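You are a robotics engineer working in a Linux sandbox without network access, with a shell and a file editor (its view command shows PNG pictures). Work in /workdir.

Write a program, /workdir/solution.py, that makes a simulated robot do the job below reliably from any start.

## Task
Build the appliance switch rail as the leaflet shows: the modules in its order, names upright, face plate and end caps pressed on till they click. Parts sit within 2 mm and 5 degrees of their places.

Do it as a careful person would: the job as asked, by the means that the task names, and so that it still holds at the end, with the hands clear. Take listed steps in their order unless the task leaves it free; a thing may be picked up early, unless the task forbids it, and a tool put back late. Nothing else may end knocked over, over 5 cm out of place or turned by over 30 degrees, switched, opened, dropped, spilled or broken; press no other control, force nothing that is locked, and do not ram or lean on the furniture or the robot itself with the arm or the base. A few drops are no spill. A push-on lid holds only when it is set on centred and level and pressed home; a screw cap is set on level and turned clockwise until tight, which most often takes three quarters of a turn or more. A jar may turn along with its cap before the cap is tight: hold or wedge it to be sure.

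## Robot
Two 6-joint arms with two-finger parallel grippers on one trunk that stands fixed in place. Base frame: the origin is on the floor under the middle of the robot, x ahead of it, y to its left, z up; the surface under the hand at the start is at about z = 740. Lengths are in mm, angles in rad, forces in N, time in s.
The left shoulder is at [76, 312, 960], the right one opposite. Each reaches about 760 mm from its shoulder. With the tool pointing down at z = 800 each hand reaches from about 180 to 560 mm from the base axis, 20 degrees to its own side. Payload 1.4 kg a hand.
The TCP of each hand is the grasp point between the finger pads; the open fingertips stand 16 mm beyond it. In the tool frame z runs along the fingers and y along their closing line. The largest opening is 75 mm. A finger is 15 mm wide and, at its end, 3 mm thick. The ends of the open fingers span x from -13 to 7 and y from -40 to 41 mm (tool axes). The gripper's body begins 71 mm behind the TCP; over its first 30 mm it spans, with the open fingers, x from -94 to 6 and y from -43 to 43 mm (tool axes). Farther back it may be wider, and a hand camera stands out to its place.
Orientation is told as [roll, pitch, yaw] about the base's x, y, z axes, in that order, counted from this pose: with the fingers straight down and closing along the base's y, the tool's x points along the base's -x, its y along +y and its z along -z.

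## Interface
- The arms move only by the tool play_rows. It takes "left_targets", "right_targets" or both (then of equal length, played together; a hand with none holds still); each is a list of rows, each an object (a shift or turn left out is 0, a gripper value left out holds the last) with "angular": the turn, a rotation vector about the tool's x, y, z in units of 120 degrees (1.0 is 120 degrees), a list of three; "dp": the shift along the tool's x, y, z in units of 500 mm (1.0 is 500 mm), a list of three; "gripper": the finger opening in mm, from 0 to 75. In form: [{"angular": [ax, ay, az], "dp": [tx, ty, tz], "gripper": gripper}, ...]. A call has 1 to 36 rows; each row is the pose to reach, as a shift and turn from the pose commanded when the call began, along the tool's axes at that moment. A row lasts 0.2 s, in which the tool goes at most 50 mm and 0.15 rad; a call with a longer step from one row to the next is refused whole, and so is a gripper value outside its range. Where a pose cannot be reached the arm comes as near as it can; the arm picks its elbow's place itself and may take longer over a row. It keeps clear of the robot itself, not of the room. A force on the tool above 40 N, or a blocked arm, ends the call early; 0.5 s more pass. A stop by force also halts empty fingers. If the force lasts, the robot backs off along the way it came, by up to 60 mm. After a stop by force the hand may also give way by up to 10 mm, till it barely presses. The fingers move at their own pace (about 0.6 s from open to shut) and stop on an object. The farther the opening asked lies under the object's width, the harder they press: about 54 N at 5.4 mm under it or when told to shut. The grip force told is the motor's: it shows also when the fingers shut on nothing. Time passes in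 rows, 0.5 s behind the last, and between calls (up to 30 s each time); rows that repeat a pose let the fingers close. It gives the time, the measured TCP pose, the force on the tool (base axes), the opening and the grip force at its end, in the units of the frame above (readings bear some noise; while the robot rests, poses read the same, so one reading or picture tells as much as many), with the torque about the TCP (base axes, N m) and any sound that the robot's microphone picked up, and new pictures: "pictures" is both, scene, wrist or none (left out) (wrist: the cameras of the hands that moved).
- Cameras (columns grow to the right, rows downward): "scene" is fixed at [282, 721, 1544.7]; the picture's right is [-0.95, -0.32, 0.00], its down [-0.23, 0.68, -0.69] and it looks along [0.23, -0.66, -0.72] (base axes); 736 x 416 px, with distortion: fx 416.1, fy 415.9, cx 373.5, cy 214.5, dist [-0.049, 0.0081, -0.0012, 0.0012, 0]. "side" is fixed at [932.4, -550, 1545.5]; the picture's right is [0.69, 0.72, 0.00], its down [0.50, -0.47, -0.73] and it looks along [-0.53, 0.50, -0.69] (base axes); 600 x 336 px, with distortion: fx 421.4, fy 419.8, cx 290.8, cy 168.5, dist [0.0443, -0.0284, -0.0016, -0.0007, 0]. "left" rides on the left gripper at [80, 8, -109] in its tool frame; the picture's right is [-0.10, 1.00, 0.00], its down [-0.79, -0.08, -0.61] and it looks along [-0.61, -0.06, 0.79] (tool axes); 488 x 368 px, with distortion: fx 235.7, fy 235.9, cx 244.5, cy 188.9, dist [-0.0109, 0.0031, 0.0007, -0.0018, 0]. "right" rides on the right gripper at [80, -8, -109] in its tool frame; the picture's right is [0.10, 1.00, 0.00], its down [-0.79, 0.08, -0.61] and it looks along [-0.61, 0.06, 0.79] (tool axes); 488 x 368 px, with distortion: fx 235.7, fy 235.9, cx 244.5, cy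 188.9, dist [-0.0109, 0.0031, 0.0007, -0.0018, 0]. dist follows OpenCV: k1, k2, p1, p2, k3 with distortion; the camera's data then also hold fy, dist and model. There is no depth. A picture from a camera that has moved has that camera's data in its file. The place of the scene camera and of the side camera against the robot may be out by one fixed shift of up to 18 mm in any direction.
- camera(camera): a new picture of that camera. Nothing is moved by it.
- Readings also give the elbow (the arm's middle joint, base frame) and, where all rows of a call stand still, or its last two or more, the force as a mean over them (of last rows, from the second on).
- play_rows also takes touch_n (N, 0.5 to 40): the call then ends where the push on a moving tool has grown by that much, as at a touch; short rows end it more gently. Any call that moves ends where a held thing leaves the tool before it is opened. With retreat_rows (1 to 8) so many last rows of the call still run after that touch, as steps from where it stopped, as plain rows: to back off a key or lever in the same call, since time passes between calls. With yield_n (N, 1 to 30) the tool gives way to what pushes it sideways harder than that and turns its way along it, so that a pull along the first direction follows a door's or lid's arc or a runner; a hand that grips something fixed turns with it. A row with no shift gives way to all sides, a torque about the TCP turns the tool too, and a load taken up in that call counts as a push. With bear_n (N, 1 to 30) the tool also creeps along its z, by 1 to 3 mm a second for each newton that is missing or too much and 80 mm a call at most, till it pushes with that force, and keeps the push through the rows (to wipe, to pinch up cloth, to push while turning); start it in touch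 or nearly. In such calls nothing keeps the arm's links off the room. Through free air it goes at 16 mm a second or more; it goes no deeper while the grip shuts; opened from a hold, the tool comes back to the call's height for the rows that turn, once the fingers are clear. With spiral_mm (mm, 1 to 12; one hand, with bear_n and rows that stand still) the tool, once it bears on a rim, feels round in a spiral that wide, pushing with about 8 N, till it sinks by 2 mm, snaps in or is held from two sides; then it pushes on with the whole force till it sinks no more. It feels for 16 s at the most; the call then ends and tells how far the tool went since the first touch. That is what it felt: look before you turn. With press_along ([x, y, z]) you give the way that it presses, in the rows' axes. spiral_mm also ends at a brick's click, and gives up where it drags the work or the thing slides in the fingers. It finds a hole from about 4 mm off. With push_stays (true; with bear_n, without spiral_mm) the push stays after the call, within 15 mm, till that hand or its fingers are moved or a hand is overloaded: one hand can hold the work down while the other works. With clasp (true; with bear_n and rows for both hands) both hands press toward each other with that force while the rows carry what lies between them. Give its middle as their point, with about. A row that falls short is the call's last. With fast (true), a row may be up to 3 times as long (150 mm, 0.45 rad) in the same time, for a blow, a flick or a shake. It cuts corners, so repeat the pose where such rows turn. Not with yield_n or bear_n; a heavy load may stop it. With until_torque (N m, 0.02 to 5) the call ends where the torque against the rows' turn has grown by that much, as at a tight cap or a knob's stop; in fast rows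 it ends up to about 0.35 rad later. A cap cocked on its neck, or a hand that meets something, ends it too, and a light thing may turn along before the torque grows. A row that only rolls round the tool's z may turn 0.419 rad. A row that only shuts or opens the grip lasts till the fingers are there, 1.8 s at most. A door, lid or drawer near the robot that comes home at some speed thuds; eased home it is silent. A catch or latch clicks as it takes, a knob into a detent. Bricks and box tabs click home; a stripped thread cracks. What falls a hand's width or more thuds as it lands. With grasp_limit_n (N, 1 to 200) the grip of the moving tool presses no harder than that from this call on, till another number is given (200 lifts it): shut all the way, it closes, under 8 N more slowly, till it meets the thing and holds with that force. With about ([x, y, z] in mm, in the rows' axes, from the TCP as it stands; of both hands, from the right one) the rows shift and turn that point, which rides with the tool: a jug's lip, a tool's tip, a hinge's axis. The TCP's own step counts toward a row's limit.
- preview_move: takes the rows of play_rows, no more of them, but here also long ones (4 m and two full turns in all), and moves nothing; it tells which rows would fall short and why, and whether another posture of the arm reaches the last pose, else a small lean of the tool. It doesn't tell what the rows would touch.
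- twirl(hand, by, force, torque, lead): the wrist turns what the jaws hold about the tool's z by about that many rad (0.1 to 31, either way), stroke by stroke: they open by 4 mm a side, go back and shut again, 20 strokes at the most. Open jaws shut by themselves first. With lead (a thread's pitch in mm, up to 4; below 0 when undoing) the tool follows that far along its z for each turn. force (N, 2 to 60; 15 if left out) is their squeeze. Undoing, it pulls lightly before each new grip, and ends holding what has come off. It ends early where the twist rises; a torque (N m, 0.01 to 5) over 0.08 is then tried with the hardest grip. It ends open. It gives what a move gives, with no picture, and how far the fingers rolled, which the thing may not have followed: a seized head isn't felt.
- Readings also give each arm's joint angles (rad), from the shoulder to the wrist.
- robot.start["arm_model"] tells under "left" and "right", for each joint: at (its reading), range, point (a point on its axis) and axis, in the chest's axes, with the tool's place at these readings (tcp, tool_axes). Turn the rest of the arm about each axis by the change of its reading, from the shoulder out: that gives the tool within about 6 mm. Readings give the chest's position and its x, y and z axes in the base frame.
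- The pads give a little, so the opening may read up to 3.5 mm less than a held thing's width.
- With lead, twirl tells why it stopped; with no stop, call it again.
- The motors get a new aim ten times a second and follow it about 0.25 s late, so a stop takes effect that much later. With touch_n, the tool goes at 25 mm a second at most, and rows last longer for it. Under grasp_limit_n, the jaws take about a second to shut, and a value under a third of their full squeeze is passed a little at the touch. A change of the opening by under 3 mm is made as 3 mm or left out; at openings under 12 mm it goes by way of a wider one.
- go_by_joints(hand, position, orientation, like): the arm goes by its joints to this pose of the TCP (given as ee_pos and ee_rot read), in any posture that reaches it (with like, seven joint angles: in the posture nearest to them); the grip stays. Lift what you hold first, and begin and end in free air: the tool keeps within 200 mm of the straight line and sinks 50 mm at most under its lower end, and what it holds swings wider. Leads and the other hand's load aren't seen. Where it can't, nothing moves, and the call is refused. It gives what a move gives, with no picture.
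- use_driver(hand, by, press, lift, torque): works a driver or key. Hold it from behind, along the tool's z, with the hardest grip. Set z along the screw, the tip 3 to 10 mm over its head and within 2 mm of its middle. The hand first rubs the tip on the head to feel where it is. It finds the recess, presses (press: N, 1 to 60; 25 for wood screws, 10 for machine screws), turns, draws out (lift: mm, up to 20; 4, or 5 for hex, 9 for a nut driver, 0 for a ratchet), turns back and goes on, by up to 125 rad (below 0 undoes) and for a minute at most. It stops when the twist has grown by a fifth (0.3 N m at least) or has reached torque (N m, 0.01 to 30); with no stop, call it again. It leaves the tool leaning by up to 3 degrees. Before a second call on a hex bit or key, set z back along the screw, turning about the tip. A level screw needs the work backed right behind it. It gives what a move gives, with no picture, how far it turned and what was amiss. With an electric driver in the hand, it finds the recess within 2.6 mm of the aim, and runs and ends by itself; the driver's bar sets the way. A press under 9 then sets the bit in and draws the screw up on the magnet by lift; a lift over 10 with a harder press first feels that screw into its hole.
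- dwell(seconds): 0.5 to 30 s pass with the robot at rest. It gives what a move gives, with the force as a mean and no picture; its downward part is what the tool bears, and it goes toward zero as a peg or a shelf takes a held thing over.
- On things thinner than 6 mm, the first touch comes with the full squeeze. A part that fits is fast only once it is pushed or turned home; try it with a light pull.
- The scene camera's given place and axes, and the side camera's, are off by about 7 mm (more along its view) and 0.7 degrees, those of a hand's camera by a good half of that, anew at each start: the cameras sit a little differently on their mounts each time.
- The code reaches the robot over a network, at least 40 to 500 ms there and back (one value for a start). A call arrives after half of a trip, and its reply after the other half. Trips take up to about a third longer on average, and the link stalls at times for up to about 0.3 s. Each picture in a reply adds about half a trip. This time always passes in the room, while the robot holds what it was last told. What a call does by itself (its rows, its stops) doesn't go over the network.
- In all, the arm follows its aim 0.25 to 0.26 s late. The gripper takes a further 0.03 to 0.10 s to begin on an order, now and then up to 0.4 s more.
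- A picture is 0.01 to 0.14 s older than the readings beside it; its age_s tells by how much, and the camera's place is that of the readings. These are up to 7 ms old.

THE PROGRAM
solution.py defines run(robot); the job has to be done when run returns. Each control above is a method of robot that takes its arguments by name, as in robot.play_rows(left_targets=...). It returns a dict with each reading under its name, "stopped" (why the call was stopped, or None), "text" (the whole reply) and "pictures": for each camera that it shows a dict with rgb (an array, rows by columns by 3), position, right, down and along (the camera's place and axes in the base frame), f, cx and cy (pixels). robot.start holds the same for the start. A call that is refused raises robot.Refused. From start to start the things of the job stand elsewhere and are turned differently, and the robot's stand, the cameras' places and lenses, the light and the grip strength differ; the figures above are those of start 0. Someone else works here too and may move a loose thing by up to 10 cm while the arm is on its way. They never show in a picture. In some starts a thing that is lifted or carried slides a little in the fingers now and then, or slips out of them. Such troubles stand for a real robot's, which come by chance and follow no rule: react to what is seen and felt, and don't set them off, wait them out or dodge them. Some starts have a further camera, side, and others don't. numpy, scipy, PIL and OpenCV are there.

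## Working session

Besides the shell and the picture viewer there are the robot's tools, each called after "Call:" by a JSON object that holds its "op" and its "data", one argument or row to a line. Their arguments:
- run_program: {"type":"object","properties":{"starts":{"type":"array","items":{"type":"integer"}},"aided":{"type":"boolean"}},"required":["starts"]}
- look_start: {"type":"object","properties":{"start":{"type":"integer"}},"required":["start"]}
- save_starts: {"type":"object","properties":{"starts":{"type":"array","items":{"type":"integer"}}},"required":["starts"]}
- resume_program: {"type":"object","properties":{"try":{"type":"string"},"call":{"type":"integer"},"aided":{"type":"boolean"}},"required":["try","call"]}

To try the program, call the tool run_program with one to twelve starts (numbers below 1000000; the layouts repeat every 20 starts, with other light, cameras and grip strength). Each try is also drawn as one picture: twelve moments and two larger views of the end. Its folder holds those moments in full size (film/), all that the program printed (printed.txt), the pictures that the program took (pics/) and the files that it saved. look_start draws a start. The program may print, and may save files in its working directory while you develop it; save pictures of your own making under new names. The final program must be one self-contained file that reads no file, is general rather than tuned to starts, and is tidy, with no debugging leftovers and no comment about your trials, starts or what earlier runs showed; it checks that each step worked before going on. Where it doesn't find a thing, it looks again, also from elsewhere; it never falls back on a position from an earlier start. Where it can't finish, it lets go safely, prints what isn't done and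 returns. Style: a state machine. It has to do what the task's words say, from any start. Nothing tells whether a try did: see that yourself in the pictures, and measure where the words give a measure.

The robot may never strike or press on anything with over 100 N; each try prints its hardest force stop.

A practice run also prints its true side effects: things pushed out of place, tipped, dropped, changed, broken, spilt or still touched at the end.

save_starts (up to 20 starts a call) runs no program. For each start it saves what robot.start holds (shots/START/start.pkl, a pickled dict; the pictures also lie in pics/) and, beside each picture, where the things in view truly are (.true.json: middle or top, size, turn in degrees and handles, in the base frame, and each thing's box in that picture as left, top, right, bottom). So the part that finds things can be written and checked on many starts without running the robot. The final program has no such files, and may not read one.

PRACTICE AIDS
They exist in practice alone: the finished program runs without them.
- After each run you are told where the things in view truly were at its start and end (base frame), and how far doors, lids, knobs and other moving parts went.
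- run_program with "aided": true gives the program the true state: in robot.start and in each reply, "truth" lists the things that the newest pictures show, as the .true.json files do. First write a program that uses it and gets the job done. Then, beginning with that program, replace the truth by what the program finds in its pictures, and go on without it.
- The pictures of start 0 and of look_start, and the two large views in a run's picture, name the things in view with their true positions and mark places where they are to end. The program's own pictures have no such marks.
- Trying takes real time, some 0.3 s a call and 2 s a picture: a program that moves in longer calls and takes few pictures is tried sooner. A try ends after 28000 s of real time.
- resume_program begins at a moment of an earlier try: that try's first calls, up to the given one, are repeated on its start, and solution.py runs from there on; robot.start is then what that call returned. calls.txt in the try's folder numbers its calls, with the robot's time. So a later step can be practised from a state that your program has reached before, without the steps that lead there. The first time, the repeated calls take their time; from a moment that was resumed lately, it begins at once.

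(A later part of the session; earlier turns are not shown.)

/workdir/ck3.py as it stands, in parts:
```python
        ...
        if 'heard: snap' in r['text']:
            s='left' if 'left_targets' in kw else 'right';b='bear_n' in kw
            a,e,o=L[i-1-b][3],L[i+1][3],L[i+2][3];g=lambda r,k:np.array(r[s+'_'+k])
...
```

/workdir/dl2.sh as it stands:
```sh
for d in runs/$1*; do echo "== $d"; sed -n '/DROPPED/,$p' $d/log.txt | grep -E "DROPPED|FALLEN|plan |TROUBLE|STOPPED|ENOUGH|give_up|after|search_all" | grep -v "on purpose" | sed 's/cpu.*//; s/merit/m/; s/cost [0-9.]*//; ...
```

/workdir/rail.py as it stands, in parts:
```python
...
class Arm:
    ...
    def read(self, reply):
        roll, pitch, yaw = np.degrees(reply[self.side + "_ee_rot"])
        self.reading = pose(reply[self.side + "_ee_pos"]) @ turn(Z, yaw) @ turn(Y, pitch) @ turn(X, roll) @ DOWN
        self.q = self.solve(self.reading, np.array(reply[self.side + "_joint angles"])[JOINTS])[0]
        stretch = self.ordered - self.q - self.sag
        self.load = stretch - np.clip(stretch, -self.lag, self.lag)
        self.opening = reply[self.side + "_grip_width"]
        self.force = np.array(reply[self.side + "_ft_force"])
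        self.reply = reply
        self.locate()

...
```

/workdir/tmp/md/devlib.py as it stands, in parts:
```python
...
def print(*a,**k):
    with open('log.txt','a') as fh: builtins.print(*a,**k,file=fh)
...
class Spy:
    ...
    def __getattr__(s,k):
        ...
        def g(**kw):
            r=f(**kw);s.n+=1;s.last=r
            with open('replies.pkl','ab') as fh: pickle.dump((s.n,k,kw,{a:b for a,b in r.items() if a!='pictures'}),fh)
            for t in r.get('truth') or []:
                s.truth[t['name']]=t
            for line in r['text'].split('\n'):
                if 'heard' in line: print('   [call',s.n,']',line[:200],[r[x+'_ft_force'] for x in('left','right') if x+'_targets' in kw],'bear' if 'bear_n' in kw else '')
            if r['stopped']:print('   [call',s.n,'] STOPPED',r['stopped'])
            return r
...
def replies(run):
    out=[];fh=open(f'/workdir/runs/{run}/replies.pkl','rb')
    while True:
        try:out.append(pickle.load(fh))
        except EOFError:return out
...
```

Call:
{"op": "run_program", "data": {
  "starts": [5018,5022,5023,5024],
  "aided": true
}}

```text
start 5018: the program ran to its end; ended at 470 s after 181 calls; force stops 0; side effects: none; picture: runs/055_start5018/film.png
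truly, at the start (base frame, mm): module grid middle [571.0, 45.0, 768.0], turned -90.0 degrees; red hob module middle [493.0, -225.0, 774.0], turned -90.0 degrees; white fuse module middle [493.0, 250.0, 774.0], turned -90.0 degrees; blue fridge module middle [568.0, 415.0, 774.0], turned -90.0 degrees; white fuse module middle [493.0, 380.0, 774.0], turned -90.0 degrees; yellow hood module middle [493.0, 315.0, 774.0], turned -90.0 degrees; white fuse module middle [568.0, -325.0, 774.0], turned -90.0 degrees; green washer module middle [493.0, -160.0, 774.0], turned -90.0 degrees; white fuse module middle [493.0, -290.0, 774.0], turned -90.0 degrees; face plate middle [656.0, 45.0, 767.0], turned -90.0 degrees; end cap middle [493.0, 445.0, 766.0], turned -90.0 degrees; end cap middle [493.0, -355.0, 766.0], turned -90.0 degrees
truly, at the end (base frame, mm): module grid middle [484.0, 46.0, 786.0], turned -90.0 degrees; red hob module middle [484.0, 144.0, 788.0], turned -90.0 degrees; white fuse module middle [494.0, 251.0, 774.0], turned -91.0 degrees; blue fridge module middle [426.0, 222.0, 763.0], turned 173.0 degrees; white fuse module middle [493.0, 380.0, 774.0], turned -90.0 degrees; yellow hood module middle [493.0, 315.0, 774.0], turned -90.0 degrees; white fuse module middle [568.0, -325.0, 774.0], turned -90.0 degrees; green washer module middle [493.0, -160.0, 774.0], turned -90.0 degrees; white fuse module middle [493.0, -290.0, 774.0], turned -90.0 degrees; face plate middle [390.0, 216.0, 747.0], turned -90.0 degrees; end cap middle [493.0, 445.0, 766.0], turned -90.0 degrees; end cap middle [493.0, -355.0, 766.0], turned -90.0 degrees; aluminium trough middle [484.0, 56.0, 769.0], turned -90.0 degrees; switch kit board middle [568.0, 45.0,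 751.0], turned -90.0 degrees
truly, parts that move: laser bracket slides from 0 (shut) to 160 (open) mm: -0 at the start, -0 to -0 on the way, -0 at the end; laser pole crank turns from 0 (shut) to 2880 (open) degrees: -0 at the start, -0 to -0 on the way, -0 at the end
Setback: dropped on purpose
Setback: dropped on purpose
Giving up: can't find: blue module
Not done: blue module, yellow module, green module, fuse, fuse, fuse, fuse, face plate, end cap, end cap

start 5022: the program ran to its end; ended at 795 s after 302 calls; force stops 0; side effects: none; picture: runs/055_start5022/film.png
truly, at the start (base frame, mm): module grid middle [571.0, 45.0, 768.0], turned -90.0 degrees; red hob module middle [493.0, -225.0, 774.0], turned -90.0 degrees; white fuse module middle [493.0, 250.0, 774.0], turned -90.0 degrees; blue fridge module middle [568.0, 415.0, 774.0], turned -90.0 degrees; white fuse module middle [493.0, 380.0, 774.0], turned -90.0 degrees; yellow hood module middle [493.0, 315.0, 774.0], turned -90.0 degrees; white fuse module middle [568.0, -325.0, 774.0], turned -90.0 degrees; green washer module middle [493.0, -160.0, 774.0], turned -90.0 degrees; white fuse module middle [493.0, -290.0, 774.0], turned -90.0 degrees; face plate middle [656.0, 45.0, 767.0], turned -90.0 degrees; end cap middle [493.0, 445.0, 766.0], turned -90.0 degrees; end cap middle [493.0, -355.0, 766.0], turned -90.0 degrees; aluminium trough middle [484.0, 56.0, 769.0], turned -90.0 degrees; switch kit board middle [568.0, 45.0, 751.0], turned -90.0 degrees
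truly, at the end (base frame, mm): module grid middle [483.0, 46.0, 786.0], turned -90.0 degrees; red hob module middle [420.0, 53.0, 753.0], turned -87.0 degrees; white fuse module middle [493.0, 250.0, 774.0], turned -91.0 degrees; blue fridge module middle [427.0, -48.0, 761.0], turned -3.0 degrees; white fuse module middle [493.0, 380.0, 774.0], turned -90.0 degrees; yellow hood module middle [493.0, 315.0, 774.0], turned -90.0 degrees; white fuse module middle [568.0, -325.0, 774.0], turned -90.0 degrees; green washer module middle [493.0, -160.0, 774.0], turned -90.0 degrees; white fuse module middle [493.0, -290.0, 774.0], turned -90.0 degrees; face plate middle [388.0, 214.0, 747.0], turned -90.0 degrees; end cap middle [493.0, 445.0, 766.0], turned -90.0 degrees; end cap middle [493.0, -355.0, 766.0], turned -90.0 degrees; aluminium trough middle [484.0, 56.0, 769.0], turned -90.0 degrees; switch kit board middle [568.0, 45.0, 751.0], turned -90.0 degrees
truly, parts that move: laser bracket slides from 0 (shut) to 160 (open) mm: -0 at the start, -0 to -0 on the way, -0 at the end; laser pole crank turns from 0 (shut) to 2880 (open) degrees: -0 at the start, -0 to -0 on the way, -0 at the end
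Setback: the red module isn't where it was
Setback: dropped on purpose
Setback: the fingers didn't close on the blue module
Setback: dropped on purpose
Setback: the blue module isn't where it was
Setback: the left hand doesn't get into place with the blue module
Setback: the blue module isn't where it was
Setback: the blue module isn't where it was
Setback: the blue module isn't where it was
Giving up: can't find: blue module
Not done: blue module, yellow module, green module, fuse, fuse, fuse, fuse, face plate, end cap, end cap

start 5023: the program ran to its end; ended at 1127 s after 475 calls; force stops 0; side effects: rail cover is still touched; picture: runs/055_start5023/film.png
truly, at the start (base frame, mm): module grid middle [571.0, 45.0, 768.0], turned -90.0 degrees; red hob module middle [493.0, -225.0, 774.0], turned -90.0 degrees; white fuse module middle [493.0, 250.0, 774.0], turned -90.0 degrees; blue fridge module middle [568.0, 415.0, 774.0], turned -90.0 degrees; white fuse module middle [493.0, 380.0, 774.0], turned -90.0 degrees; yellow hood module middle [493.0, 315.0, 774.0], turned -90.0 degrees; white fuse module middle [568.0, -325.0, 774.0], turned -90.0 degrees; green washer module middle [493.0, -160.0, 774.0], turned -90.0 degrees; white fuse module middle [493.0, -290.0, 774.0], turned -90.0 degrees; face plate middle [656.0, 45.0, 767.0], turned -90.0 degrees; end cap middle [493.0, 445.0, 766.0], turned -90.0 degrees; end cap middle [493.0, -355.0, 766.0], turned -90.0 degrees; aluminium trough middle [484.0, 56.0, 769.0], turned -90.0 degrees; switch kit board middle [568.0, 45.0, 751.0], turned -90.0 degrees
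truly, at the end (base frame, mm): module grid middle [483.0, 45.0, 786.0], turned -90.0 degrees; red hob module middle [483.0, 143.0, 788.0], turned -90.0 degrees; white fuse module middle [483.0, 59.0, 788.0], turned -90.0 degrees; blue fridge module middle [483.0, 87.0, 788.0], turned -90.0 degrees; white fuse module middle [483.0, 115.0, 788.0], turned -90.0 degrees; yellow hood module middle [483.0, 31.0, 788.0], turned -90.0 degrees; white fuse module middle [483.0, -53.0, 788.0], turned -90.0 degrees; green washer module middle [483.0, -25.0, 788.0], turned -90.0 degrees; white fuse module middle [483.0, 4.0, 788.0], turned 90.0 degrees; face plate middle [390.0, 212.0, 747.0], turned -90.0 degrees; end cap middle [493.0, 445.0, 766.0], turned -90.0 degrees; end cap middle [493.0, -355.0, 766.0], turned -90.0 degrees; aluminium trough middle [483.0, 56.0, 769.0], turned -90.0 degrees; switch kit board middle [568.0, 45.0, 751.0], turned -90.0 degrees
truly, parts that move: laser bracket slides from 0 (shut) to 160 (open) mm: -0 at the start, -0 to -0 on the way, -0 at the end
Setback: dropped on purpose
Setback: dropped on purpose
Setback: dropped on purpose
Setback: the fuse isn't where it was
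Setback: dropped on purpose
Setback: the fuse isn't where it was
Setback: the fuse isn't where it was

start 5024: the program ran to its end; ended at 997 s after 495 calls; force stops 0; side effects: rail cover is still touched; picture: runs/055_start5024/film.png
truly, at the start (base frame, mm): module grid middle [571.0, 45.0, 768.0], turned -90.0 degrees; red hob module middle [493.0, -225.0, 774.0], turned -90.0 degrees; white fuse module middle [493.0, 250.0, 774.0], turned -90.0 degrees; blue fridge module middle [568.0, 415.0, 774.0], turned -90.0 degrees; white fuse module middle [493.0, 380.0, 774.0], turned -90.0 degrees; yellow hood module middle [493.0, 315.0, 774.0], turned -90.0 degrees; white fuse module middle [568.0, -325.0, 774.0], turned -90.0 degrees; green washer module middle [493.0, -160.0, 774.0], turned -90.0 degrees; white fuse module middle [493.0, -290.0, 774.0], turned -90.0 degrees; face plate middle [656.0, 45.0, 767.0], turned -90.0 degrees; end cap middle [493.0, 445.0, 766.0], turned -90.0 degrees; end cap middle [493.0, -355.0, 766.0], turned -90.0 degrees; aluminium trough middle [484.0, 56.0, 769.0], turned -90.0 degrees; switch kit board middle [568.0, 45.0, 751.0], turned -90.0 degrees
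truly, at the end (base frame, mm): module grid middle [483.0, 46.0, 786.0], turned -90.0 degrees; red hob module middle [483.0, 144.0, 788.0], turned -90.0 degrees; white fuse module middle [483.0, 116.0, 788.0], turned -90.0 degrees; blue fridge module middle [483.0, 88.0, 788.0], turned -90.0 degrees; white fuse module middle [483.0, 60.0, 788.0], turned 90.0 degrees; yellow hood module middle [483.0, 32.0, 788.0], turned -90.0 degrees; white fuse module middle [483.0, -52.0, 788.0], turned 90.0 degrees; green washer module middle [483.0, -24.0, 788.0], turned -90.0 degrees; white fuse module middle [483.0, 4.0, 788.0], turned -89.0 degrees; face plate middle [385.0, 215.0, 747.0], turned -89.0 degrees; end cap middle [493.0, 445.0, 766.0], turned -90.0 degrees; end cap middle [493.0, -355.0, 766.0], turned -90.0 degrees; aluminium trough middle [483.0, 56.0, 769.0], turned -90.0 degrees; switch kit board middle [568.0, 45.0, 751.0], turned -90.0 degrees
truly, parts that move: laser bracket slides from 0 (shut) to 160 (open) mm: -0 at the start, -0 to -0 on the way, -0 at the end; laser pole crank turns from 0 (shut) to 2880 (open) degrees: -0 at the start, -0 to -0 on the way, -0 at the end
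Setback: dropped on purpose
Setback: the blue module isn't where it was
Setback: dropped on purpose
Setback: the green module isn't where it was
Setback: dropped on purpose
Setback: dropped on purpose
Setback: dropped on purpose
Setback: dropped on purpose
```

```bash
cd /workdir && cp final_v2.py solution.py; bash dl2.sh 055_start5018; bash dl2.sh 055_start5022; cat src/f_find.py | sed -n 1,250p
```

```text
== runs/055_start5018
 DROPPED red module row 7 w 39
 FALLEN ('module', ([ 441., -119., 775.]), -4, (0.63)) TRUTH [([450.0, -129.0, 774.0], 0)]
 plan red module right m 1.67 at [ 451.4 -131.3 753. -2.5 -0.9 -2.8] [390. -10. 740. 0. 0. 0.] 
 plan red module left m 0.85 at [391.9 -11.2 740.2 0. 0. 0.1] 
 after [-0.2 0.6 -0. -0.1 0. 0.3] 102 0.93
 DROPPED blue module row 11 w 30
 FALLEN None TRUTH [([426.0, 222.0, 763.0], 83)]
 FALLEN None TRUTH [([426.0, 222.0, 763.0], 83)]
## give_up call 179 t=None blue module
Giving up: can't find: blue module
== runs/055_start5022
 DROPPED red module row 11 w 30
 FALLEN ('module', ([397., -79., 762.]), 0, (0.68)) TRUTH [([399.0, -90.0, 762.0], 0)]
 plan red module left m 0.80 at [400.2 -89.3 740.6 0.4 -0.7 0.2] 
 after [ 0.9 0.5 -0. -0.1 -0. 0.3] 101 0.85
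 DROPPED blue module row 15 w 39
 plan blue module left m 0.85 at [487.3 81.4 780.5 0. -0. -0.2] 
 TROUBLE the blue module isn't where it was
 FALLEN ('module', ([482., 106., 804.]), -2, (0.66)) TRUTH [([484.0, 96.0, 805.0], 65)]
 plan blue module left m 1.60 at [484.8 76.6 795. -64.7 0.9 -1.4] [390. 45. 740. -0. 0. -45.] 
 TROUBLE the left hand doesn't get into place with the blue module
 plan blue module left m 1.55 at [484.3 75.8 796.6 -66.8 0.1 -0.2] [390. 45. 740. -0. 0. -45.] 
 plan blue module left m 0.85 at [387.7 46.9 740.5 0. -0. -45.3] 
 TROUBLE the blue module isn't where it was
 FALLEN ('module', ([374., 45., 762.]), -78, (0.63)) TRUTH [([377.0, 34.0, 762.0], 0)]
 plan blue module right m 1.66 at [377.2 35. 740.9 0.7 -0.1 -77.9] [390. 45. 740. -0. 0. -45.] 
 plan blue module left m 0.85 at [393.2 50.5 740.4 0. -0. -46.4] 
 TROUBLE the blue module isn't where it was
 FALLEN ('on its edge', ([347., 68., 761.]), -124, (0.59)) TRUTH [([350.0, 58.0, 760.0], 83)]
 plan blue module left m 2.51 at [ 354.3 64.2 742.8 -7.2 -4.3 -124.3] [390. 27.4 752. -69.3 -69.3 -69.3] 
 plan blue module right m 1.65 at [423.7 19.4 740.5 0. 0. -91. ] [390. 45. 740. -0. 0. -45.] 
 TROUBLE the blue module isn't where it was
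 FALLEN None TRUTH [([427.0, -48.0, 761.0], 128)]
 FALLEN None TRUTH [([427.0, -48.0, 761.0], 128)]
## give_up call 300 t=None blue module
Giving up: can't find: blue module
# --------------------------------------------------------------------------- finding things


def find_board(view):
    """The board's pose from a fixed camera, and how well its outline fits, from 0 to 1."""
    step, half, band = 5.0, (500.0, 800.0), 20.0
    best = 0.0, None
    wood = view.wood()
    xs, ys = (np.abs(np.arange(-h - band, h + band + 1, step)) - h for h in BOARD_HALF)
    beyond = np.maximum(xs[:, None], ys[None])
    inner, outer = (beyond < 0) & (beyond >= -band), beyond > 0
    template = (inner / inner.sum() - outer / outer.sum()).astype(np.float32)
    for yaw in np.arange(-90, 90, 1.0):
        plane = shift(500, 0, BOARD_Z) @ turn(Z, yaw)
        flat, shown = view.flatten(plane, half, step, wood)
        _, fit, _, (column, row) = cv2.minMaxLoc(cv2.matchTemplate(flat * shown, template, cv2.TM_CCORR))
        if fit > best[0]:
            best = fit, plane @ shift(*(np.array([row, column]) * step + BOARD_HALF + band - half))
    return best


# Tints against pale grey.
TINTS = {"red": (1.07, -0.2, -0.4), "yellow": (0.2, -1.0, -0.05), "green": (-0.58, -0.64, -0.18),
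         "blue": (-0.3, 0.55, -0.24), "pale": (0.02, -0.03, 0.0), "dark": (0.0, 0.02, -0.27),
         "wood": (0.13, -0.23, -0.04), "brown": (0.17, -0.24, -0.4)}


def colours_at(view, points):
    return view.sample(view.project(points)[None], view.rgb)[0].astype(float)


def colour_of(view, part, parts):
    """Name of the colour that the part's faces have in the picture; the board's wood sets the white."""
    index, shape = view.visible(part, parts), part.shape
    rays = carry(inverse(part.world), view.T[:3, 3]) - shape.points[index]
    normals = shape.normals[index]
    facing = np.einsum("nkj,nj->nk", normals, rays) > 0.3 * np.linalg.norm(rays, axis=1, keepdims=True)
    if part.kind == "cap":
        facing &= normals[..., 2] > 0.9
    inside = (shape.points[index, None] - 2.5 * normals[:, ::-1])[facing]
    if len(inside) < 10 or view.wood_tint is None:
        return None
    seen = tint(np.median(colours_at(view, carry(part.world, inside)), axis=0)) - view.wood_tint + TINTS["wood"]
    name = min(TINTS, key=lambda name: np.linalg.norm(seen - TINTS[name]))
    # The black caps gleam on top; the pale modules and the trough's inside are dark in the shade.
    return {("cap", "pale"): "dark", ("module", "dark"): "pale", ("trough", "dark"): "pale"}.get((part.kind, name), name)


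def likely_places(view, shape, plane, half, count):
    """Poses on a patch of the plane in which the shape's top outline fits the picture, best first."""
    step, pad = 1.5, int(shape.radius / 3) + 1
    top = (shape.normals[..., 2].max(1) > 0.9) & (shape.points[:, 2] > shape.high[2] - 7)
    some = np.random.default_rng(0).permutation(np.flatnonzero(top))[:100]
    points, along = shape.points[some], shape.along[some]
    flat, shown = view.flatten(plane @ shift(z=np.median(points[:, 2])), half, step, view.image)
    maps = [cv2.dilate(np.where(shown, strength, np.float32(0.1)), np.ones((3, 3)))[::2, ::2] for strength in edge_strengths(flat)]
    rows, columns = maps[0].shape
    maps = np.pad(np.array(maps), ((0, 0), (pad, pad), (pad, pad)), constant_values=0.1)
    best, best_yaw = np.zeros((2, rows, columns), np.float32)
    for yaw in np.arange(-90, 90, np.degrees(3 / shape.radius)):
        R = turn(Z, yaw)[:3, :3]
        cells = np.round((points @ R.T)[:, :2] / (2 * step)).astype(int) + pad
        directions = direction_of((along @ R.T)[:, :2] * (1, -1))
        fit = sum(maps[k, row:row + rows, column:column + columns] for k, (row, column) in zip(directions, cells))
        best_yaw[fit > best] = yaw
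        best = np.maximum(best, fit)
    peaks = np.argwhere(best == cv2.dilate(best, np.ones((3, 3))))
    peaks = peaks[np.argsort(-best[tuple(peaks.T)])[:count]]
    return [plane @ shift(*(peak * 2 * step - half)) @ turn(Z, best_yaw[tuple(peak)]) for peak in peaks]


def fit_part(views, part, parts, cov, tries):
    """Moves the part about its middle, as far as cov allows, till its edges fit the pictures."""
    middle = part.T @ pose(part.shape.centre)
    scores = [view.scorer([part], parts, middle) for view in views]
    twist = climb(lambda twists: np.mean([score(twists) for score in scores], axis=0), cov, tries)
    part.T = middle @ from_twist(twist) @ pose(-part.shape.centre)


def match_of(view, part, parts):
    """How well the part's edges fit the picture, from 0 to 1."""
    index = view.visible(part, parts)
    if len(index) < 0.25 * len(part.shape.points):
        return 0.0
    _, uv, normal, _ = view.edges(inverse(view.T) @ part.T, part.shape.points[index], part.shape.along[index])
    offset, weight = view.find_edges(uv, normal, 1.1)
    good = weight * (np.abs(offset) < 1)
    if part.shape.radius < 100:
        return good.mean()
    stretch = np.digitize(part.shape.points[index, 1], (-100, 100))
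    return np.mean([(good[stretch == k].sum() + 1) / ((stretch == k).sum() + 4) for k in range(3)])


def overlap(a, b, margin):
    """Whether two parts, seen from above, come within the margin of each other."""
    rectangles = []
    for part in (a, b):
        centre, (width, length), angle = cv2.minAreaRect(carry(part.world, part.shape.points)[:, :2].astype(np.float32))
        rectangles.append((centre, (width + margin, length + margin), angle))
    return cv2.rotatedRectangleIntersection(*rectangles)[0] != cv2.INTERSECT_NONE


def candidates(view, form, plane, half, parts, high, berth=8):
    """Parts of this form that the picture may show on a patch of the plane, each with its match."""
    found = []
    for T in likely_places(view, SHAPES[form], plane, half, 10 if form in LONG else 60):
        part = Part(form, T @ SHAPES[form].rest)
        if not any(overlap(part, other, berth if other.kind in LONG else -6) for other in parts):
            fit_part([view], part, parts + [part], spread6(2.0, high, 0.1, np.degrees(2.5 / part.shape.radius)), 300)
            part.match = match_of(view, part, parts + [part])
            if part.match > 0.4:
                part.colour = colour_of(view, part, parts + [part])
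                found.append(part)
    return found


def backing(part, others):
    """What a candidate's match gains from the best one in other pictures that agrees with it."""
    agreeing = [other.match for other in others if other.colour == part.colour and gap(part.T, other.T)[0] < 5]
    return 0.5 * (max(agreeing, default=0.4) - 0.4)


def find_askew(views, kind, colour, plane, parts):
    """A long part that leans on others or lies on them, or None. The last two pictures look along it."""
    shape, found = SHAPES[kind], []
    wide = np.diag(np.r_[5, 4, 6, np.radians([3, 9, 1.5])] ** 2)
    for view, height in product(views[-2:], (5, 17, 29, 41)):
        for T, lean in product(likely_places(view, shape, plane @ shift(z=height), (130, 130), 3), (-25, 0, 25)):
            part = Part(kind, T @ about(shape.high * Z, turn(Y, lean)), colour)
            fit_part(views, part, [part], wide, 800)
            fit_part(views, part, parts + [part], wide / 8, 400)
            part.match = np.mean(sorted(match_of(view, part, parts + [part]) for view in views)[-3:])
            if part.match > 0.66 and any(colour_of(view, part, parts + [part]) == colour for view in views):
                found.append(part)
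    return max(found, key=lambda part: part.match, default=None)


def lying_modules(views, colour, plane, half, parts):
    """Candidates for a module on the table, the board or the rail, whichever way up."""
    ways = [("module", 0), ("on its head", 0), *product(("on its side", "on its edge"), (0, 180))]
    for view, height, (form, yaw) in product(views, (TABLE_Z - BOARD_Z, 0, GRID_TOP), ways):
        level = plane @ shift(z=height) @ turn(Z, yaw)
        beside = [other for other in parts if carry(other.world, other.shape.high)[2] > level[2, 3] + 3]
        for part in candidates(view, form, level, half, beside, 0.5, -6):
            borne = height <= 0 or any(overlap(part, other, 0) for other in parts if other.kind in LONG)
            if borne and part.colour == colour and part.match > 0.45:
                yield part


def tipped_modules(views, colour, parts):
    """Candidates for a module that has tipped into a free window of the grid."""
    windows = [part.world @ shift(y=y) for part in parts if part.kind == "grid" and part.base for y in SLOT_Y]
    free = [window for window in windows if all(gap(part.world, window)[0] > 20 for part in parts if part.kind == "module")]
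    for window, axis, lean in product(free, (X, Y), (-55, -28, 28, 55)):
        part = Part("module", window @ shift(z=GRID_HIGH + 14) @ turn(axis, lean) @ pose(-SHAPES["module"].centre), colour)
        fit_part(views, part, parts + [part], spread6(4, 3, 9, 5), 600)
        if any(colour_of(view, part, parts + [part]) == colour for view in views):
            yield part


def find_fallen(views, colour, plane, half, parts):
    """The module of this colour that best fits all the pictures, however it has come to rest, or None."""
    found = [*lying_modules(views, colour, plane, half, parts), *tipped_modules(views, colour, parts)]
    for part in found:
        for cov in (spread6(2.5, 2.5, 7, 4), spread6(1, 1, 2.5, 2)):
            fit_part(views, part, parts + [part], cov, 600)
        matches = [match_of(view, part, parts + [part]) for view in views]
        part.match = sum(matches) / (np.count_nonzero(matches) + 0.3)
    return max((part for part in found if part.match > 0.5), key=lambda part: part.match, default=None)


def gland_side(views, trough):
    """1 if the black gland is at the trough's +y end, -1 if at the other, None if that isn't clear.

    An end counts only in pictures from its own half, as the trough hides it in the others.
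    """
    brightness = []
    for end in (1, -1):
        points = carry(trough.T, [(x, end * y, 20) for x in (-3, 0, 3) for y in (162, 165, 168)])
        shown = [view for view in views if end * (inverse(trough.T) @ view.T)[1, 3] > 0
                 and view.clear(view.project(points)).all() and view.wood_tint is not None]
        if not shown:
            return None
        brightness.append(np.median([(tint(colours_at(view, points)) - view.wood_tint)[:, 2] for view in shown]))
    contrast = brightness[1] - brightness[0]
    return int(np.sign(contrast)) if abs(contrast) > 0.08 else None


def upside_down(view, module):
    """Whether a coloured module shows its white window, which belongs above the name, on its -x side."""
    def whiteness(side):
        points = [(side * x, y, MODULE_HIGH) for x in (8.5, 9.5, 10.5) for y in (-3, -1, 1, 3)]
        return np.median(colours_at(view, carry(module.T, points)).min(1))

    return whiteness(-1) > 1.25 * whiteness(1)


def leaflet_drawing():
    """How dark the leaflet draws the rail from above, and the map from this picture's pixels to mm."""
    x, y = np.meshgrid(np.arange(-48, 49.0, 3), np.arange(-180, 190.0, 3), indexing="ij")
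    body = (np.abs(x) < 26) & (np.abs(y) < 151)
    caps, gland = body & (np.abs(y) > 126), (np.abs(x) < 8) & (np.abs(y - 161) < 10)
    ink = (0.45 * body + 0.55 * caps + gland).astype(np.float32)
    return cv2.GaussianBlur(ink, (0, 0), 1.0), np.array([[0, 3, -48], [3, 0, -180], [0, 0, 1.0]])


def mapped(H, points):
    return cv2.perspectiveTransform(np.array([points], float), H)


def find_drawings(view, ink):
    """Maps from the rail's mm to the pixels of whole drawings that look like it from above, best first."""
    smooth = cv2.GaussianBlur(ink, (0, 0), 2.0)
    blots = np.argwhere((smooth == cv2.dilate(smooth, np.ones((7, 7)))) & (smooth > 0.6) & (view.mask == 0))[:, ::-1]
    template, to_mm = leaflet_drawing()
    border, slots = list(product((-45, 45), np.linspace(-170, 170, 11))), list(product([0], SLOT_Y))
    found = []
    for a, b in permutations(blots, 2):
        along = (a - b) / (2 * CAP_Y)
        H = np.r_[np.c_[(along[1], -along[0]), along, (a + b) / 2], [Z]]
        paper, drawn = (view.sample(mapped(H, points), ink) for points in (border, slots))
        if 42 < np.linalg.norm(a - b) < 170 and np.median(paper) < 0.1 and drawn.min() > 0.2:
            try:
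                fit, H = cv2.findTransformECC(template, ink, (H @ to_mm).astype(np.float32), cv2.MOTION_HOMOGRAPHY,
                                              (cv2.TERM_CRITERIA_COUNT | cv2.TERM_CRITERIA_EPS, 30, 1e-4), None, 1)
            except cv2.error:
                continue
            H = H @ np.linalg.inv(to_mm)
            if fit > 0.92 and view.clear(mapped(H, border)).all():
                found.append((fit, H))
    return [H for _, H in sorted(found, key=lambda entry: -entry[0])]


def read_leaflet(view):
    """What goes into each slot, from the gland on; None if the picture doesn't show it clearly."""
    rgb = cv2.GaussianBlur(view.rgb, (0, 0), 1.0)
    shade = tint(rgb) - tint(cv2.morphologyEx(cv2.GaussianBlur(rgb, (0, 0), 1.5), cv2.MORPH_CLOSE, np.ones((31, 31))))
    ink = -shade[..., 2] / 0.3
    hues = np.array([TINTS[name][:2] for name in COLOURS])
    hues /= np.linalg.norm(hues, axis=1, keepdims=True)
    for H in find_drawings(view, ink):
        strength = view.sample(mapped(H, [(0, y) for y in SLOT_Y]), shade)[0][:, :2] @ hues.T
        slots = dict(zip(strength.argmax(0), COLOURS))
        clarity = strength.max(0).min() - np.abs(np.delete(strength, list(slots), 0)).max()
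        gland, far_end = view.sample(mapped(H, [(0, 161), (0, -161)]), ink)[0]
        if len(slots) == len(COLOURS) and clarity > 0.25 and gland > far_end + 0.5:
            return [slots.get(slot, "pale") for slot in range(len(SLOT_Y))]
    return None
```

```bash
cd /workdir && sed -n '/DROPPED blue/,$p' runs/055_start5022/log.txt | cut -c1-200 | head -150
```

```text
   DROPPED blue module row 15 w 39
## recover call 123 t=259.7 blue module
   TROUBLE dropped on purpose
   off [ 3.2 -6.5 54.3 -9.1 -5.9 -0.8] latched False open 0.0
## choose call 125 t=263.5 blue module
   plan blue module left merit 0.85 cost 0.000 at [487.3  81.4 780.5   0.   -0.   -0.2]  cpu 0.1
## pick call 125 t=263.5 blue module
look 127 left corr [ 1.9 -0.1  0.9 -0.3  0.3  0.1] board:114/0.90 trough:281/0.96 grid:481/0.80 plate:228/0.86 blue:143/0.71 green:73/0.71 red:87/0.40 cpu 0.4
look 129 left corr [-1.  -0.8  0.4  0.1 -0.   0. ] board:106/0.94 trough:274/0.91 grid:490/0.89 plate:205/0.86 blue:142/0.38 green:22/1.00 red:55/0.71 cpu 0.5
## recover call 129 t=None blue module
   TROUBLE the blue module isn't where it was
look 133 left corr [ 0.7  0.6 -0.4  0.3 -0.2  0.2] board:306/0.97 trough:414/0.73 grid:661/0.86 plate:32/1.00 green:163/0.66 yellow:117/0.73 fuse:162/0.67 fuse:49/0.53 red:99/0.85 cpu 0.5
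## choose call 133 t=None blue module
## search call 133 t=None blue module
look 135 left corr [-0.6  0.7 -0.2 -0.  -0.2 -0.2] board:249/0.94 trough:413/0.67 grid:657/0.86 plate:141/1.00 green:129/0.81 yellow:74/0.77 fuse:161/0.70 red:91/0.97 cpu 0.3
look 137 left corr [-0.  -0.1  0.2  0.   0.   0.1] board:274/0.95 trough:369/0.69 grid:626/0.79 plate:550/0.98 cap:18/0.61 fuse:162/0.75 yellow:159/0.78 fuse:125/0.74 red:95/0.69 cpu 0.3
look 140 right corr [ 0.3  0.1  0.8  0.2 -0.   0.1] board:271/0.99 trough:390/0.72 grid:603/0.83 plate:336/0.85 green:159/0.86 fuse:142/0.65 fuse:46/0.65 red:104/0.79 cpu 0.5
look 143 left corr [-0.1 -0.5  0.1 -0.  -0.1  0.1] board:292/0.92 trough:297/0.75 grid:435/0.68 plate:724/0.98 green:162/0.78 fuse:40/0.60 fuse:53/0.64 yellow:162/0.76 fuse:162/0.70 fuse:120/0.67 red:
   FALLEN ('module', array([482., 106., 804.]), -2, np.float64(0.66)) TRUTH [([484.0, 96.0, 805.0], 65)]
   missing [] gland 1 [('trough', [484.0, 46.0, 753.0, 0.0], 0.75), ('face plate', [388.0, 215.0, 741.0, 0.0], 0.98), ('end cap', [493.0, 445.0, 754.0, 0.0], 0.0), ('end cap', [494.0, -357.0, 753.0, 0
## choose call 143 t=None blue module
   plan blue module left merit 1.60 cost 0.000 at [484.8  76.6 795.  -64.7   0.9  -1.4] [390.  45. 740.  -0.   0. -45.] cpu 0.9
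## pick call 143 t=None blue module
look 145 left corr [ 2.  -0.   0.3  0.3  0.   0.1] board:95/0.93 trough:259/0.85 grid:509/0.94 plate:161/0.89 red:108/0.71 blue:143/0.84 cpu 0.2
look 147 left corr [ 0.3 -0.4 -0.1  0.1 -0.  -0. ] board:91/0.91 trough:207/0.90 grid:478/0.92 plate:183/0.95 red:90/0.57 blue:132/0.92 cpu 0.2
look 149 left corr [ 0.2 -0.  -0.  -0.   0.   0. ] board:93/0.92 trough:216/0.92 grid:489/0.92 plate:184/0.94 red:90/0.51 blue:131/0.93 cpu 0.2
look 151 left corr [ 0.1 -0.1 -0.   0.   0.  -0. ] board:93/0.92 trough:217/0.91 grid:489/0.92 plate:182/0.95 red:90/0.51 blue:131/0.92 cpu 0.2
look 153 left corr [ 0.3 -0.1 -0.   0.1  0.   0. ] board:95/0.93 trough:226/0.89 grid:489/0.91 plate:181/0.94 red:90/0.47 blue:131/0.93 cpu 0.2
## recover call 153 t=None blue module
   TROUBLE the left hand doesn't get into place with the blue module
## choose call 155 t=345.3 blue module
   plan blue module left merit 1.55 cost 0.050 at [484.3  75.8 796.6 -66.8   0.1  -0.2] [390.  45. 740.  -0.   0. -45.] cpu 0.9
## pick call 155 t=345.3 blue module
look 157 left corr [-0.7  0.7  0.6 -0.1 -0.   0.1] board:85/0.92 trough:214/0.95 grid:490/0.96 plate:140/0.86 red:108/0.71 blue:132/0.87 cpu 0.2
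look 159 left corr [ 0.2 -0.2 -0.2  0.  -0.   0. ] board:82/0.91 trough:185/0.94 grid:480/0.96 plate:185/0.91 red:108/0.66 blue:143/0.92 cpu 0.2
look 161 left corr [-0.5  0.3  0.2  0.   0.1 -0.1] board:86/0.92 trough:206/0.94 grid:509/0.95 plate:174/0.89 red:108/0.59 blue:143/0.88 cpu 0.2
look 163 left corr [ 0.6 -0.5 -0.2  0.  -0.1  0.1] board:78/0.90 trough:142/0.99 grid:387/0.95 plate:195/0.89 red:108/0.58 blue:141/0.89 cpu 0.2
## put_aside call 164 t=357.1 blue module
look 166 left corr [-1.1  0.4  0.7 -0.2  0.  -0.2] board:83/0.76 trough:149/0.31 grid:291/0.96 plate:734/0.80 blue:96/0.81 cpu 1.1
look 171 left corr [-0.5  0.3  0.1 -0.   0.  -0. ] board:127/0.76 trough:224/0.36 grid:446/0.96 plate:730/0.87 red:76/0.45 blue:142/0.20 cpu 1.1
## choose call 171 t=None blue module
   plan blue module left merit 0.85 cost 0.000 at [387.7  46.9 740.5   0.   -0.  -45.3]  cpu 0.0
## pick call 171 t=None blue module
look 173 left corr [ 0.9 -0.9 -0.2  0.1  0.2 -0. ] board:80/0.86 trough:120/0.57 grid:340/0.95 plate:214/0.97 green:37/0.65 blue:142/0.23 cpu 1.0
## recover call 173 t=None blue module
   TROUBLE the blue module isn't where it was
## choose call 175 t=384.5 blue module
## search call 175 t=384.5 blue module
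look 177 left corr [ 0.6  0.3  0.1 -0.2  0.1  0.2] board:293/0.85 trough:286/0.77 grid:467/0.87 plate:652/0.98 green:161/0.68 fuse:135/0.67 yellow:163/0.75 fuse:161/0.68 fuse:152/0.73 cpu 0.2
look 179 left corr [-0.7  0.  -0.7  0.2 -0.1 -0.1] board:307/0.92 trough:337/0.73 grid:420/0.90 plate:818/0.98 cap:66/0.86 green:157/0.78 fuse:163/0.74 yellow:163/0.86 fuse:40/0.62 fuse:49/0.78 red:10
look 182 right corr [-0.3 -0.6 -0.3 -0.1  0.  -0.1] board:302/0.91 trough:355/0.79 grid:421/0.89 plate:505/0.95 cap:52/1.00 green:32/0.97 fuse:163/0.83 yellow:111/0.79 fuse:155/0.72 fuse:130/0.78 red:
look 185 left corr [ 0.4 -0.3  0.5 -0.1  0.1  0.1] board:278/0.87 trough:225/0.67 grid:471/0.87 plate:686/1.00 green:119/0.65 fuse:164/0.71 fuse:19/0.68 yellow:163/0.81 fuse:162/0.71 fuse:151/0.75 cpu
   FALLEN ('module', array([374.,  45., 762.]), -78, np.float64(0.63)) TRUTH [([377.0, 34.0, 762.0], 0)]
   missing [] gland 1 [('trough', [484.0, 46.0, 753.0, 0.0], 0.67), ('face plate', [388.0, 214.0, 741.0, 0.0], 1.0), ('end cap', [493.0, 445.0, 754.0, 0.0], 0.0), ('end cap', [494.0, -357.0, 753.0, 0.
## choose call 185 t=None blue module
   plan blue module right merit 1.66 cost 0.000 at [377.2  35.  740.9   0.7  -0.1 -77.9] [390.  45. 740.  -0.   0. -45.] cpu 1.6
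## pick call 185 t=None blue module
look 188 right corr [ 0.3  0.5  1.1  0.3  0.2 -0.1] board:195/0.85 trough:246/0.69 grid:378/0.93 plate:697/0.89 green:62/0.92 fuse:87/0.71 yellow:132/0.83 fuse:120/0.66 blue:142/0.94 cpu 0.2
look 190 right corr [-1.3 -1.7 -0.4  0.  -0.   0.2] board:133/0.80 trough:203/0.72 grid:179/0.96 plate:568/0.87 yellow:31/0.94 fuse:36/0.61 blue:135/0.98 cpu 0.2
look 192 right corr [ 0.8  0.7  0.3  0.   0.1 -0.1] board:131/0.81 trough:198/0.71 grid:171/0.95 plate:568/0.87 yellow:25/0.84 fuse:33/0.67 blue:143/0.97 cpu 0.2
look 194 right corr [ 0.8  0.9 -0.1 -0.  -0.  -0.1] board:136/0.79 trough:200/0.74 grid:190/0.96 plate:587/0.86 yellow:31/0.84 fuse:36/0.75 blue:139/0.96 cpu 0.2
## put_aside call 195 t=454.8 blue module
look 197 right corr [-0.5 -0.6  0.6  0.  -0.1  0.1] board:83/0.88 trough:192/0.41 grid:392/1.00 plate:685/0.80 red:72/0.51 blue:102/0.84 cpu 0.9
look 202 right corr [ 0.6  0.5 -0.1 -0.1  0.1 -0. ] board:109/0.87 trough:259/0.56 grid:491/0.99 plate:616/0.80 fuse:34/0.68 red:101/0.45 blue:142/0.20 cpu 1.0
## choose call 202 t=None blue module
   plan blue module left merit 0.85 cost 0.000 at [393.2  50.5 740.4   0.   -0.  -46.4]  cpu 0.0
## pick call 202 t=None blue module
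look 205 left corr [-0.5 -0.2  0.4  0.  -0.  -0.2] board:82/0.95 trough:168/0.87 grid:385/0.96 plate:244/0.97 green:43/0.95 blue:142/0.14 cpu 0.5
## recover call 205 t=None blue module
   TROUBLE the blue module isn't where it was
look 209 left corr [ 1.1 -0.3 -1.1  0.   0.2  0.2] board:306/0.96 trough:414/0.79 grid:661/0.99 plate:47/1.00 green:163/0.86 yellow:131/0.76 fuse:162/0.71 fuse:42/0.52 red:99/0.15 cpu 0.5
## choose call 209 t=None blue module
## search call 209 t=None blue module
look 211 left corr [-1.   0.4  0.5 -0.1 -0.2 -0.1] board:290/0.88 trough:313/0.74 grid:455/0.86 plate:648/0.99 green:162/0.80 fuse:86/0.50 yellow:162/0.79 fuse:161/0.68 fuse:153/0.76 cpu 0.4
look 213 left corr [-0.  -0.1 -0.6  0.  -0.1 -0.1] board:308/0.93 trough:354/0.73 grid:407/0.87 plate:818/0.98 cap:89/0.83 green:158/0.84 fuse:162/0.77 yellow:163/0.85 fuse:22/0.64 fuse:32/0.81 red:10
look 216 right corr [-0.4 -0.4 -1.1 -0.2 -0.2  0.1] board:304/0.89 trough:338/0.79 grid:439/0.90 plate:519/0.94 cap:35/1.00 green:55/0.84 fuse:163/0.80 yellow:119/0.68 fuse:156/0.67 fuse:131/0.77 red:
look 219 left corr [ 0.3 -0.1  0.5 -0.   0.1  0.1] board:283/0.89 trough:217/0.66 grid:439/0.85 plate:723/0.99 green:137/0.64 fuse:142/0.64 fuse:41/0.80 yellow:163/0.80 fuse:162/0.70 fuse:152/0.78 cpu
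   FALLEN ('on its edge', array([347.,  68., 761.]), -124, np.float64(0.59)) TRUTH [([350.0, 58.0, 760.0], 83)]
   missing [] gland 1 [('trough', [483.0, 46.0, 753.0, 0.0], 0.66), ('face plate', [388.0, 214.0, 741.0, 0.0], 0.99), ('end cap', [493.0, 445.0, 754.0, 0.0], 0.0), ('end cap', [494.0, -357.0, 753.0, 0
## choose call 219 t=None blue module
   plan blue module left merit 2.51 cost 0.000 at [ 354.3   64.2  742.8   -7.2   -4.3 -124.3] [390.   27.4 752.  -69.3 -69.3 -69.3] cpu 1.8
## pick call 219 t=None blue module
look 221 left corr [-0.2  0.8  1.9 -0.  -0.2 -0.3] board:88/0.94 trough:142/0.70 grid:195/1.00 plate:268/0.82 blue:138/0.91 cpu 0.1
look 223 left corr [-1.1 -0.  -0.  -0.1  0.   0.1] board:62/0.90 trough:54/0.78 grid:22/1.00 plate:190/0.93 blue:135/0.88 cpu 0.1
## put_aside call 224 t=551.3 blue module
look 226 left corr [ 0.8 -0.3 -2.2  0.4  0.1  0.1] board:201/0.84 trough:236/0.75 grid:538/0.70 plate:39/0.92 cap:46/0.37 green:74/0.78 fuse:107/0.59 fuse:79/0.54 blue:91/0.80 cpu 1.6
look 231 left corr [-0.3 -1.2 -0.2 -0.1  0.2 -0.1] board:145/0.76 trough:189/0.78 grid:486/0.80 cap:30/0.43 green:110/0.47 fuse:150/0.56 fuse:141/0.54 blue:123/0.35 cpu 3.5
## choose call 231 t=None blue module
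   plan blue module right merit 1.65 cost 0.000 at [423.7  19.4 740.5   0.    0.  -91. ] [390.  45. 740.  -0.   0. -45.] cpu 1.6
## pick call 231 t=None blue module
look 234 right corr [ 0.2  0.4  1.2  0.2 -0.  -0.1] board:169/0.80 trough:351/0.69 grid:389/0.99 plate:315/0.82 green:145/0.95 fuse:92/0.63 red:99/0.43 blue:142/0.13 cpu 1.0
## recover call 234 t=None blue module
   TROUBLE the blue module isn't where it was
## choose call 236 t=585.3 blue module
## search call 236 t=585.3 blue module
look 239 left corr [ 0.9  0.8  0.8 -0.2 -0.3  0.2] board:269/0.80 trough:358/0.77 grid:495/0.92 plate:511/0.94 green:162/0.75 fuse:76/0.51 yellow:41/0.68 fuse:162/0.73 fuse:162/0.77 red:93/0.35 cpu 1.
look 241 left corr [-0.4  0.6 -0.3 -0.1  0.  -0.1] board:306/0.81 trough:304/0.71 grid:464/0.88 plate:808/0.94 green:163/0.81 fuse:159/0.74 yellow:161/0.79 fuse:145/0.61 fuse:35/0.60 red:98/0.16 cpu 1
look 244 right corr [-0.1 -0.2 -1.4 -0.2 -0.1  0.1] board:295/0.84 trough:385/0.81 grid:465/0.91 plate:352/0.92 cap:68/1.00 green:20/0.95 fuse:162/0.85 fuse:136/0.79 fuse:136/0.76 red:101/0.42 cpu 0.3
look 247 left corr [ 0.1 -0.3  0.5 -0.1 -0.1  0.2] board:288/0.81 trough:263/0.71 grid:484/0.88 plate:611/0.99 cap:45/0.89 green:97/0.64 fuse:164/0.70 yellow:126/0.82 fuse:162/0.79 fuse:147/0.77 red:1
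   FALLEN None TRUTH [([427.0, -48.0, 761.0], 128)]
   missing [('module', 'blue')] gland 1 [('trough', [483.0, 46.0, 753.0, 0.0], 0.71), ('face plate', [388.0, 214.0, 741.0, 0.0], 0.99), ('end cap', [493.0, 445.0, 754.0, 0.0], 0.0), ('end cap', [493.0
look 249 left corr [ 0.1 -1.4 -1.1  0.4 -0.  -0.3] board:106/0.97 trough:37/1.00 cap:102/0.65 fuse:138/0.91 yellow:155/0.93 fuse:159/0.76 cpu 0.4
look 252 right corr [ 0.7  1.7 -1.  -0.3  0.1  0. ] board:111/0.95 trough:35/1.00 cap:93/0.88 green:161/0.88 fuse:138/0.87 fuse:129/0.86 cpu 0.1
look 255 left corr [-0.2  0.4 -0.1 -0.1 -0.   0.2] board:267/0.93 trough:295/0.83 grid:495/0.97 plate:83/1.00 cap:82/0.85 fuse:159/0.70 yellow:156/0.83 fuse:138/0.86 red:98/0.31 cpu 0.2
look 258 right corr [-0.2 -0.8  0.7  0.2 -0.  -0.1] board:262/0.89 trough:291/0.81 grid:564/0.97 cap:58/0.90 green:138/0.94 fuse:161/0.90 fuse:153/0.87 cpu 0.2
look 261 left corr [ 0.6  0.1  0.3 -0.3  0.2  0.1] board:126/0.95 trough:358/0.74 grid:658/0.99 green:74/0.96 fuse:63/0.70 red:98/0.22 cpu 0.2
look 264 right corr [-0.3 -1.1  1.4  0.2 -0.  -0.1] board:131/0.97 trough:377/0.95 grid:657/0.98 green:50/0.96 fuse:93/0.66 red:98/0.31 cpu 0.2
look 267 left corr [-0.8  0.  -0.2  0.2 -0.1 -0.1] board:321/0.87 trough:411/0.72 grid:561/0.92 plate:818/0.98 cap:82/0.83 green:163/0.69 fuse:162/0.67 yellow:160/0.82 fuse:112/0.76 red:107/0.37 cpu 0
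look 270 right corr [ 0.1  0.6 -0.7 -0.1 -0.1  0.2] board:321/0.89 trough:409/0.86 grid:560/0.92 plate:450/0.84 cap:64/0.97 green:109/0.90 fuse:162/0.86 yellow:49/0.71 fuse:163/0.69 fuse:152/0.76 red:
look 273 left corr [-0.  -0.7  0.1  0.2 -0.1 -0.2] board:233/0.94 trough:236/0.77 grid:294/0.78 plate:768/0.96 cap:93/0.78 fuse:140/0.75 yellow:158/0.75 fuse:97/0.79 red:99/0.33 cpu 0.2
look 276 right corr [ 0.4  0.9 -0.6 -0.2 -0.   0. ] board:246/0.90 trough:240/0.76 grid:404/0.87 cap:99/0.80 green:110/0.91 fuse:139/0.78 fuse:136/0.82 cpu 0.2
look 279 left corr [-0.8  0.   0.  -0.1  0.   0.1] board:162/0.85 trough:287/0.80 grid:156/0.76 plate:635/0.97 cap:26/0.96 green:106/0.75 yellow:114/0.93 fuse:139/0.80 red:59/0.47 cpu 0.2
look 282 right corr [-0.2 -1.2  0.   0.1  0.  -0. ] board:171/0.80 trough:305/0.87 grid:196/0.91 plate:425/0.95 cap:38/0.82 green:140/0.89 fuse:131/0.62 red:100/0.44 cpu 0.5
look 285 left corr [ 1.2 -0.2 -0.2  0.1  0.1  0. ] board:299/0.94 trough:277/0.73 grid:445/0.92 plate:309/1.00 cap:120/0.93 fuse:158/0.62 yellow:140/0.69 fuse:156/0.63 red:98/0.39 cpu 0.6
look 288 right corr [ 0.2  1.1 -0.5 -0.1  0.  -0. ] board:297/0.90 trough:284/0.79 grid:547/0.97 cap:120/0.82 green:156/0.81 fuse:158/0.87 fuse:157/0.76 cpu 0.2
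look 291 left corr [-0.3  0.2 -0.1 -0.  -0.  -0.2] board:218/0.97 trough:146/0.91 grid:55/0.89 cap:120/0.93 fuse:138/0.81 yellow:152/0.78 fuse:158/0.75 red:75/0.40 cpu 0.2
look 294 right corr [-0.5  0.2 -0.   0.   0.1  0. ] board:222/0.95 trough:148/0.93 grid:146/0.87 cap:120/0.91 green:158/0.90 fuse:127/0.91 fuse:151/0.81 cpu 0.2
look 297 left corr [ 0.7  0.8  0.6 -0.2  0.1  0.4] board:305/0.86 trough:414/0.84 grid:661/0.99 plate:20/1.00 green:163/0.77 yellow:123/0.74 fuse:162/0.72 fuse:42/0.62 red:99/0.22 cpu 0.5
look 300 right corr [ 0.6 -0.9  1.4  0.3  0.  -0.1] board:304/0.90 trough:413/0.85 grid:658/1.00 plate:230/0.93 green:162/0.93 yellow:92/0.68 fuse:163/0.75 red:98/0.33 cpu 0.2
   FALLEN None TRUTH [([427.0, -48.0, 761.0], 128)]
## give_up call 300 t=None blue module
```

```bash
cd /workdir && cat mont.py; cd runs/055_start5022 && python ../../mont.py o163.jpg o166.jpg o171.jpg o194.jpg o197.jpg o202.jpg; cd /workdir; python - <<'E'
from devlib import *
R=replies('055_start5022')
np.set_printoptions(precision=2,suppress=True,linewidth=220)
for n,k,kw,r in R[162:174]+R[193:205]:
    side='left' if ('left_targets' in kw or kw.get('hand')=='left' or kw.get('camera')=='left') else 'right'
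    rows=kw.get(side+'_targets')
    tr=[(t['name'][:4],t['centre'],t['yaw'],t['tilt']) for t in r.get('truth') or [] if t['name'][:3] in('red','blu')] if k=='camera' else ''
    print(n,k,side,len(rows) if rows else '',np.round(r[side+'_ee_pos']),np.array(r[side+'_ee_rot']),r[side+'_grip_width'],r[side+'_ft_force'],tr)
E
```

```text
import sys,cv2,numpy as np
ims=[cv2.imread(f)[200:] for f in sys.argv[1:]]
if len(ims)%2:ims.append(ims[-1]*0)
cv2.imwrite('/workdir/tmp/m.jpg',cv2.resize(np.vstack([np.hstack(ims[i:i+2]) for i in range(0,len(ims),2)]),None,fx=.75,fy=.75,interpolation=cv2.INTER_AREA))Traceback (most recent call last):
  File "<stdin>", line 8, in <module>
KeyError: 'left_ee_pos'
```

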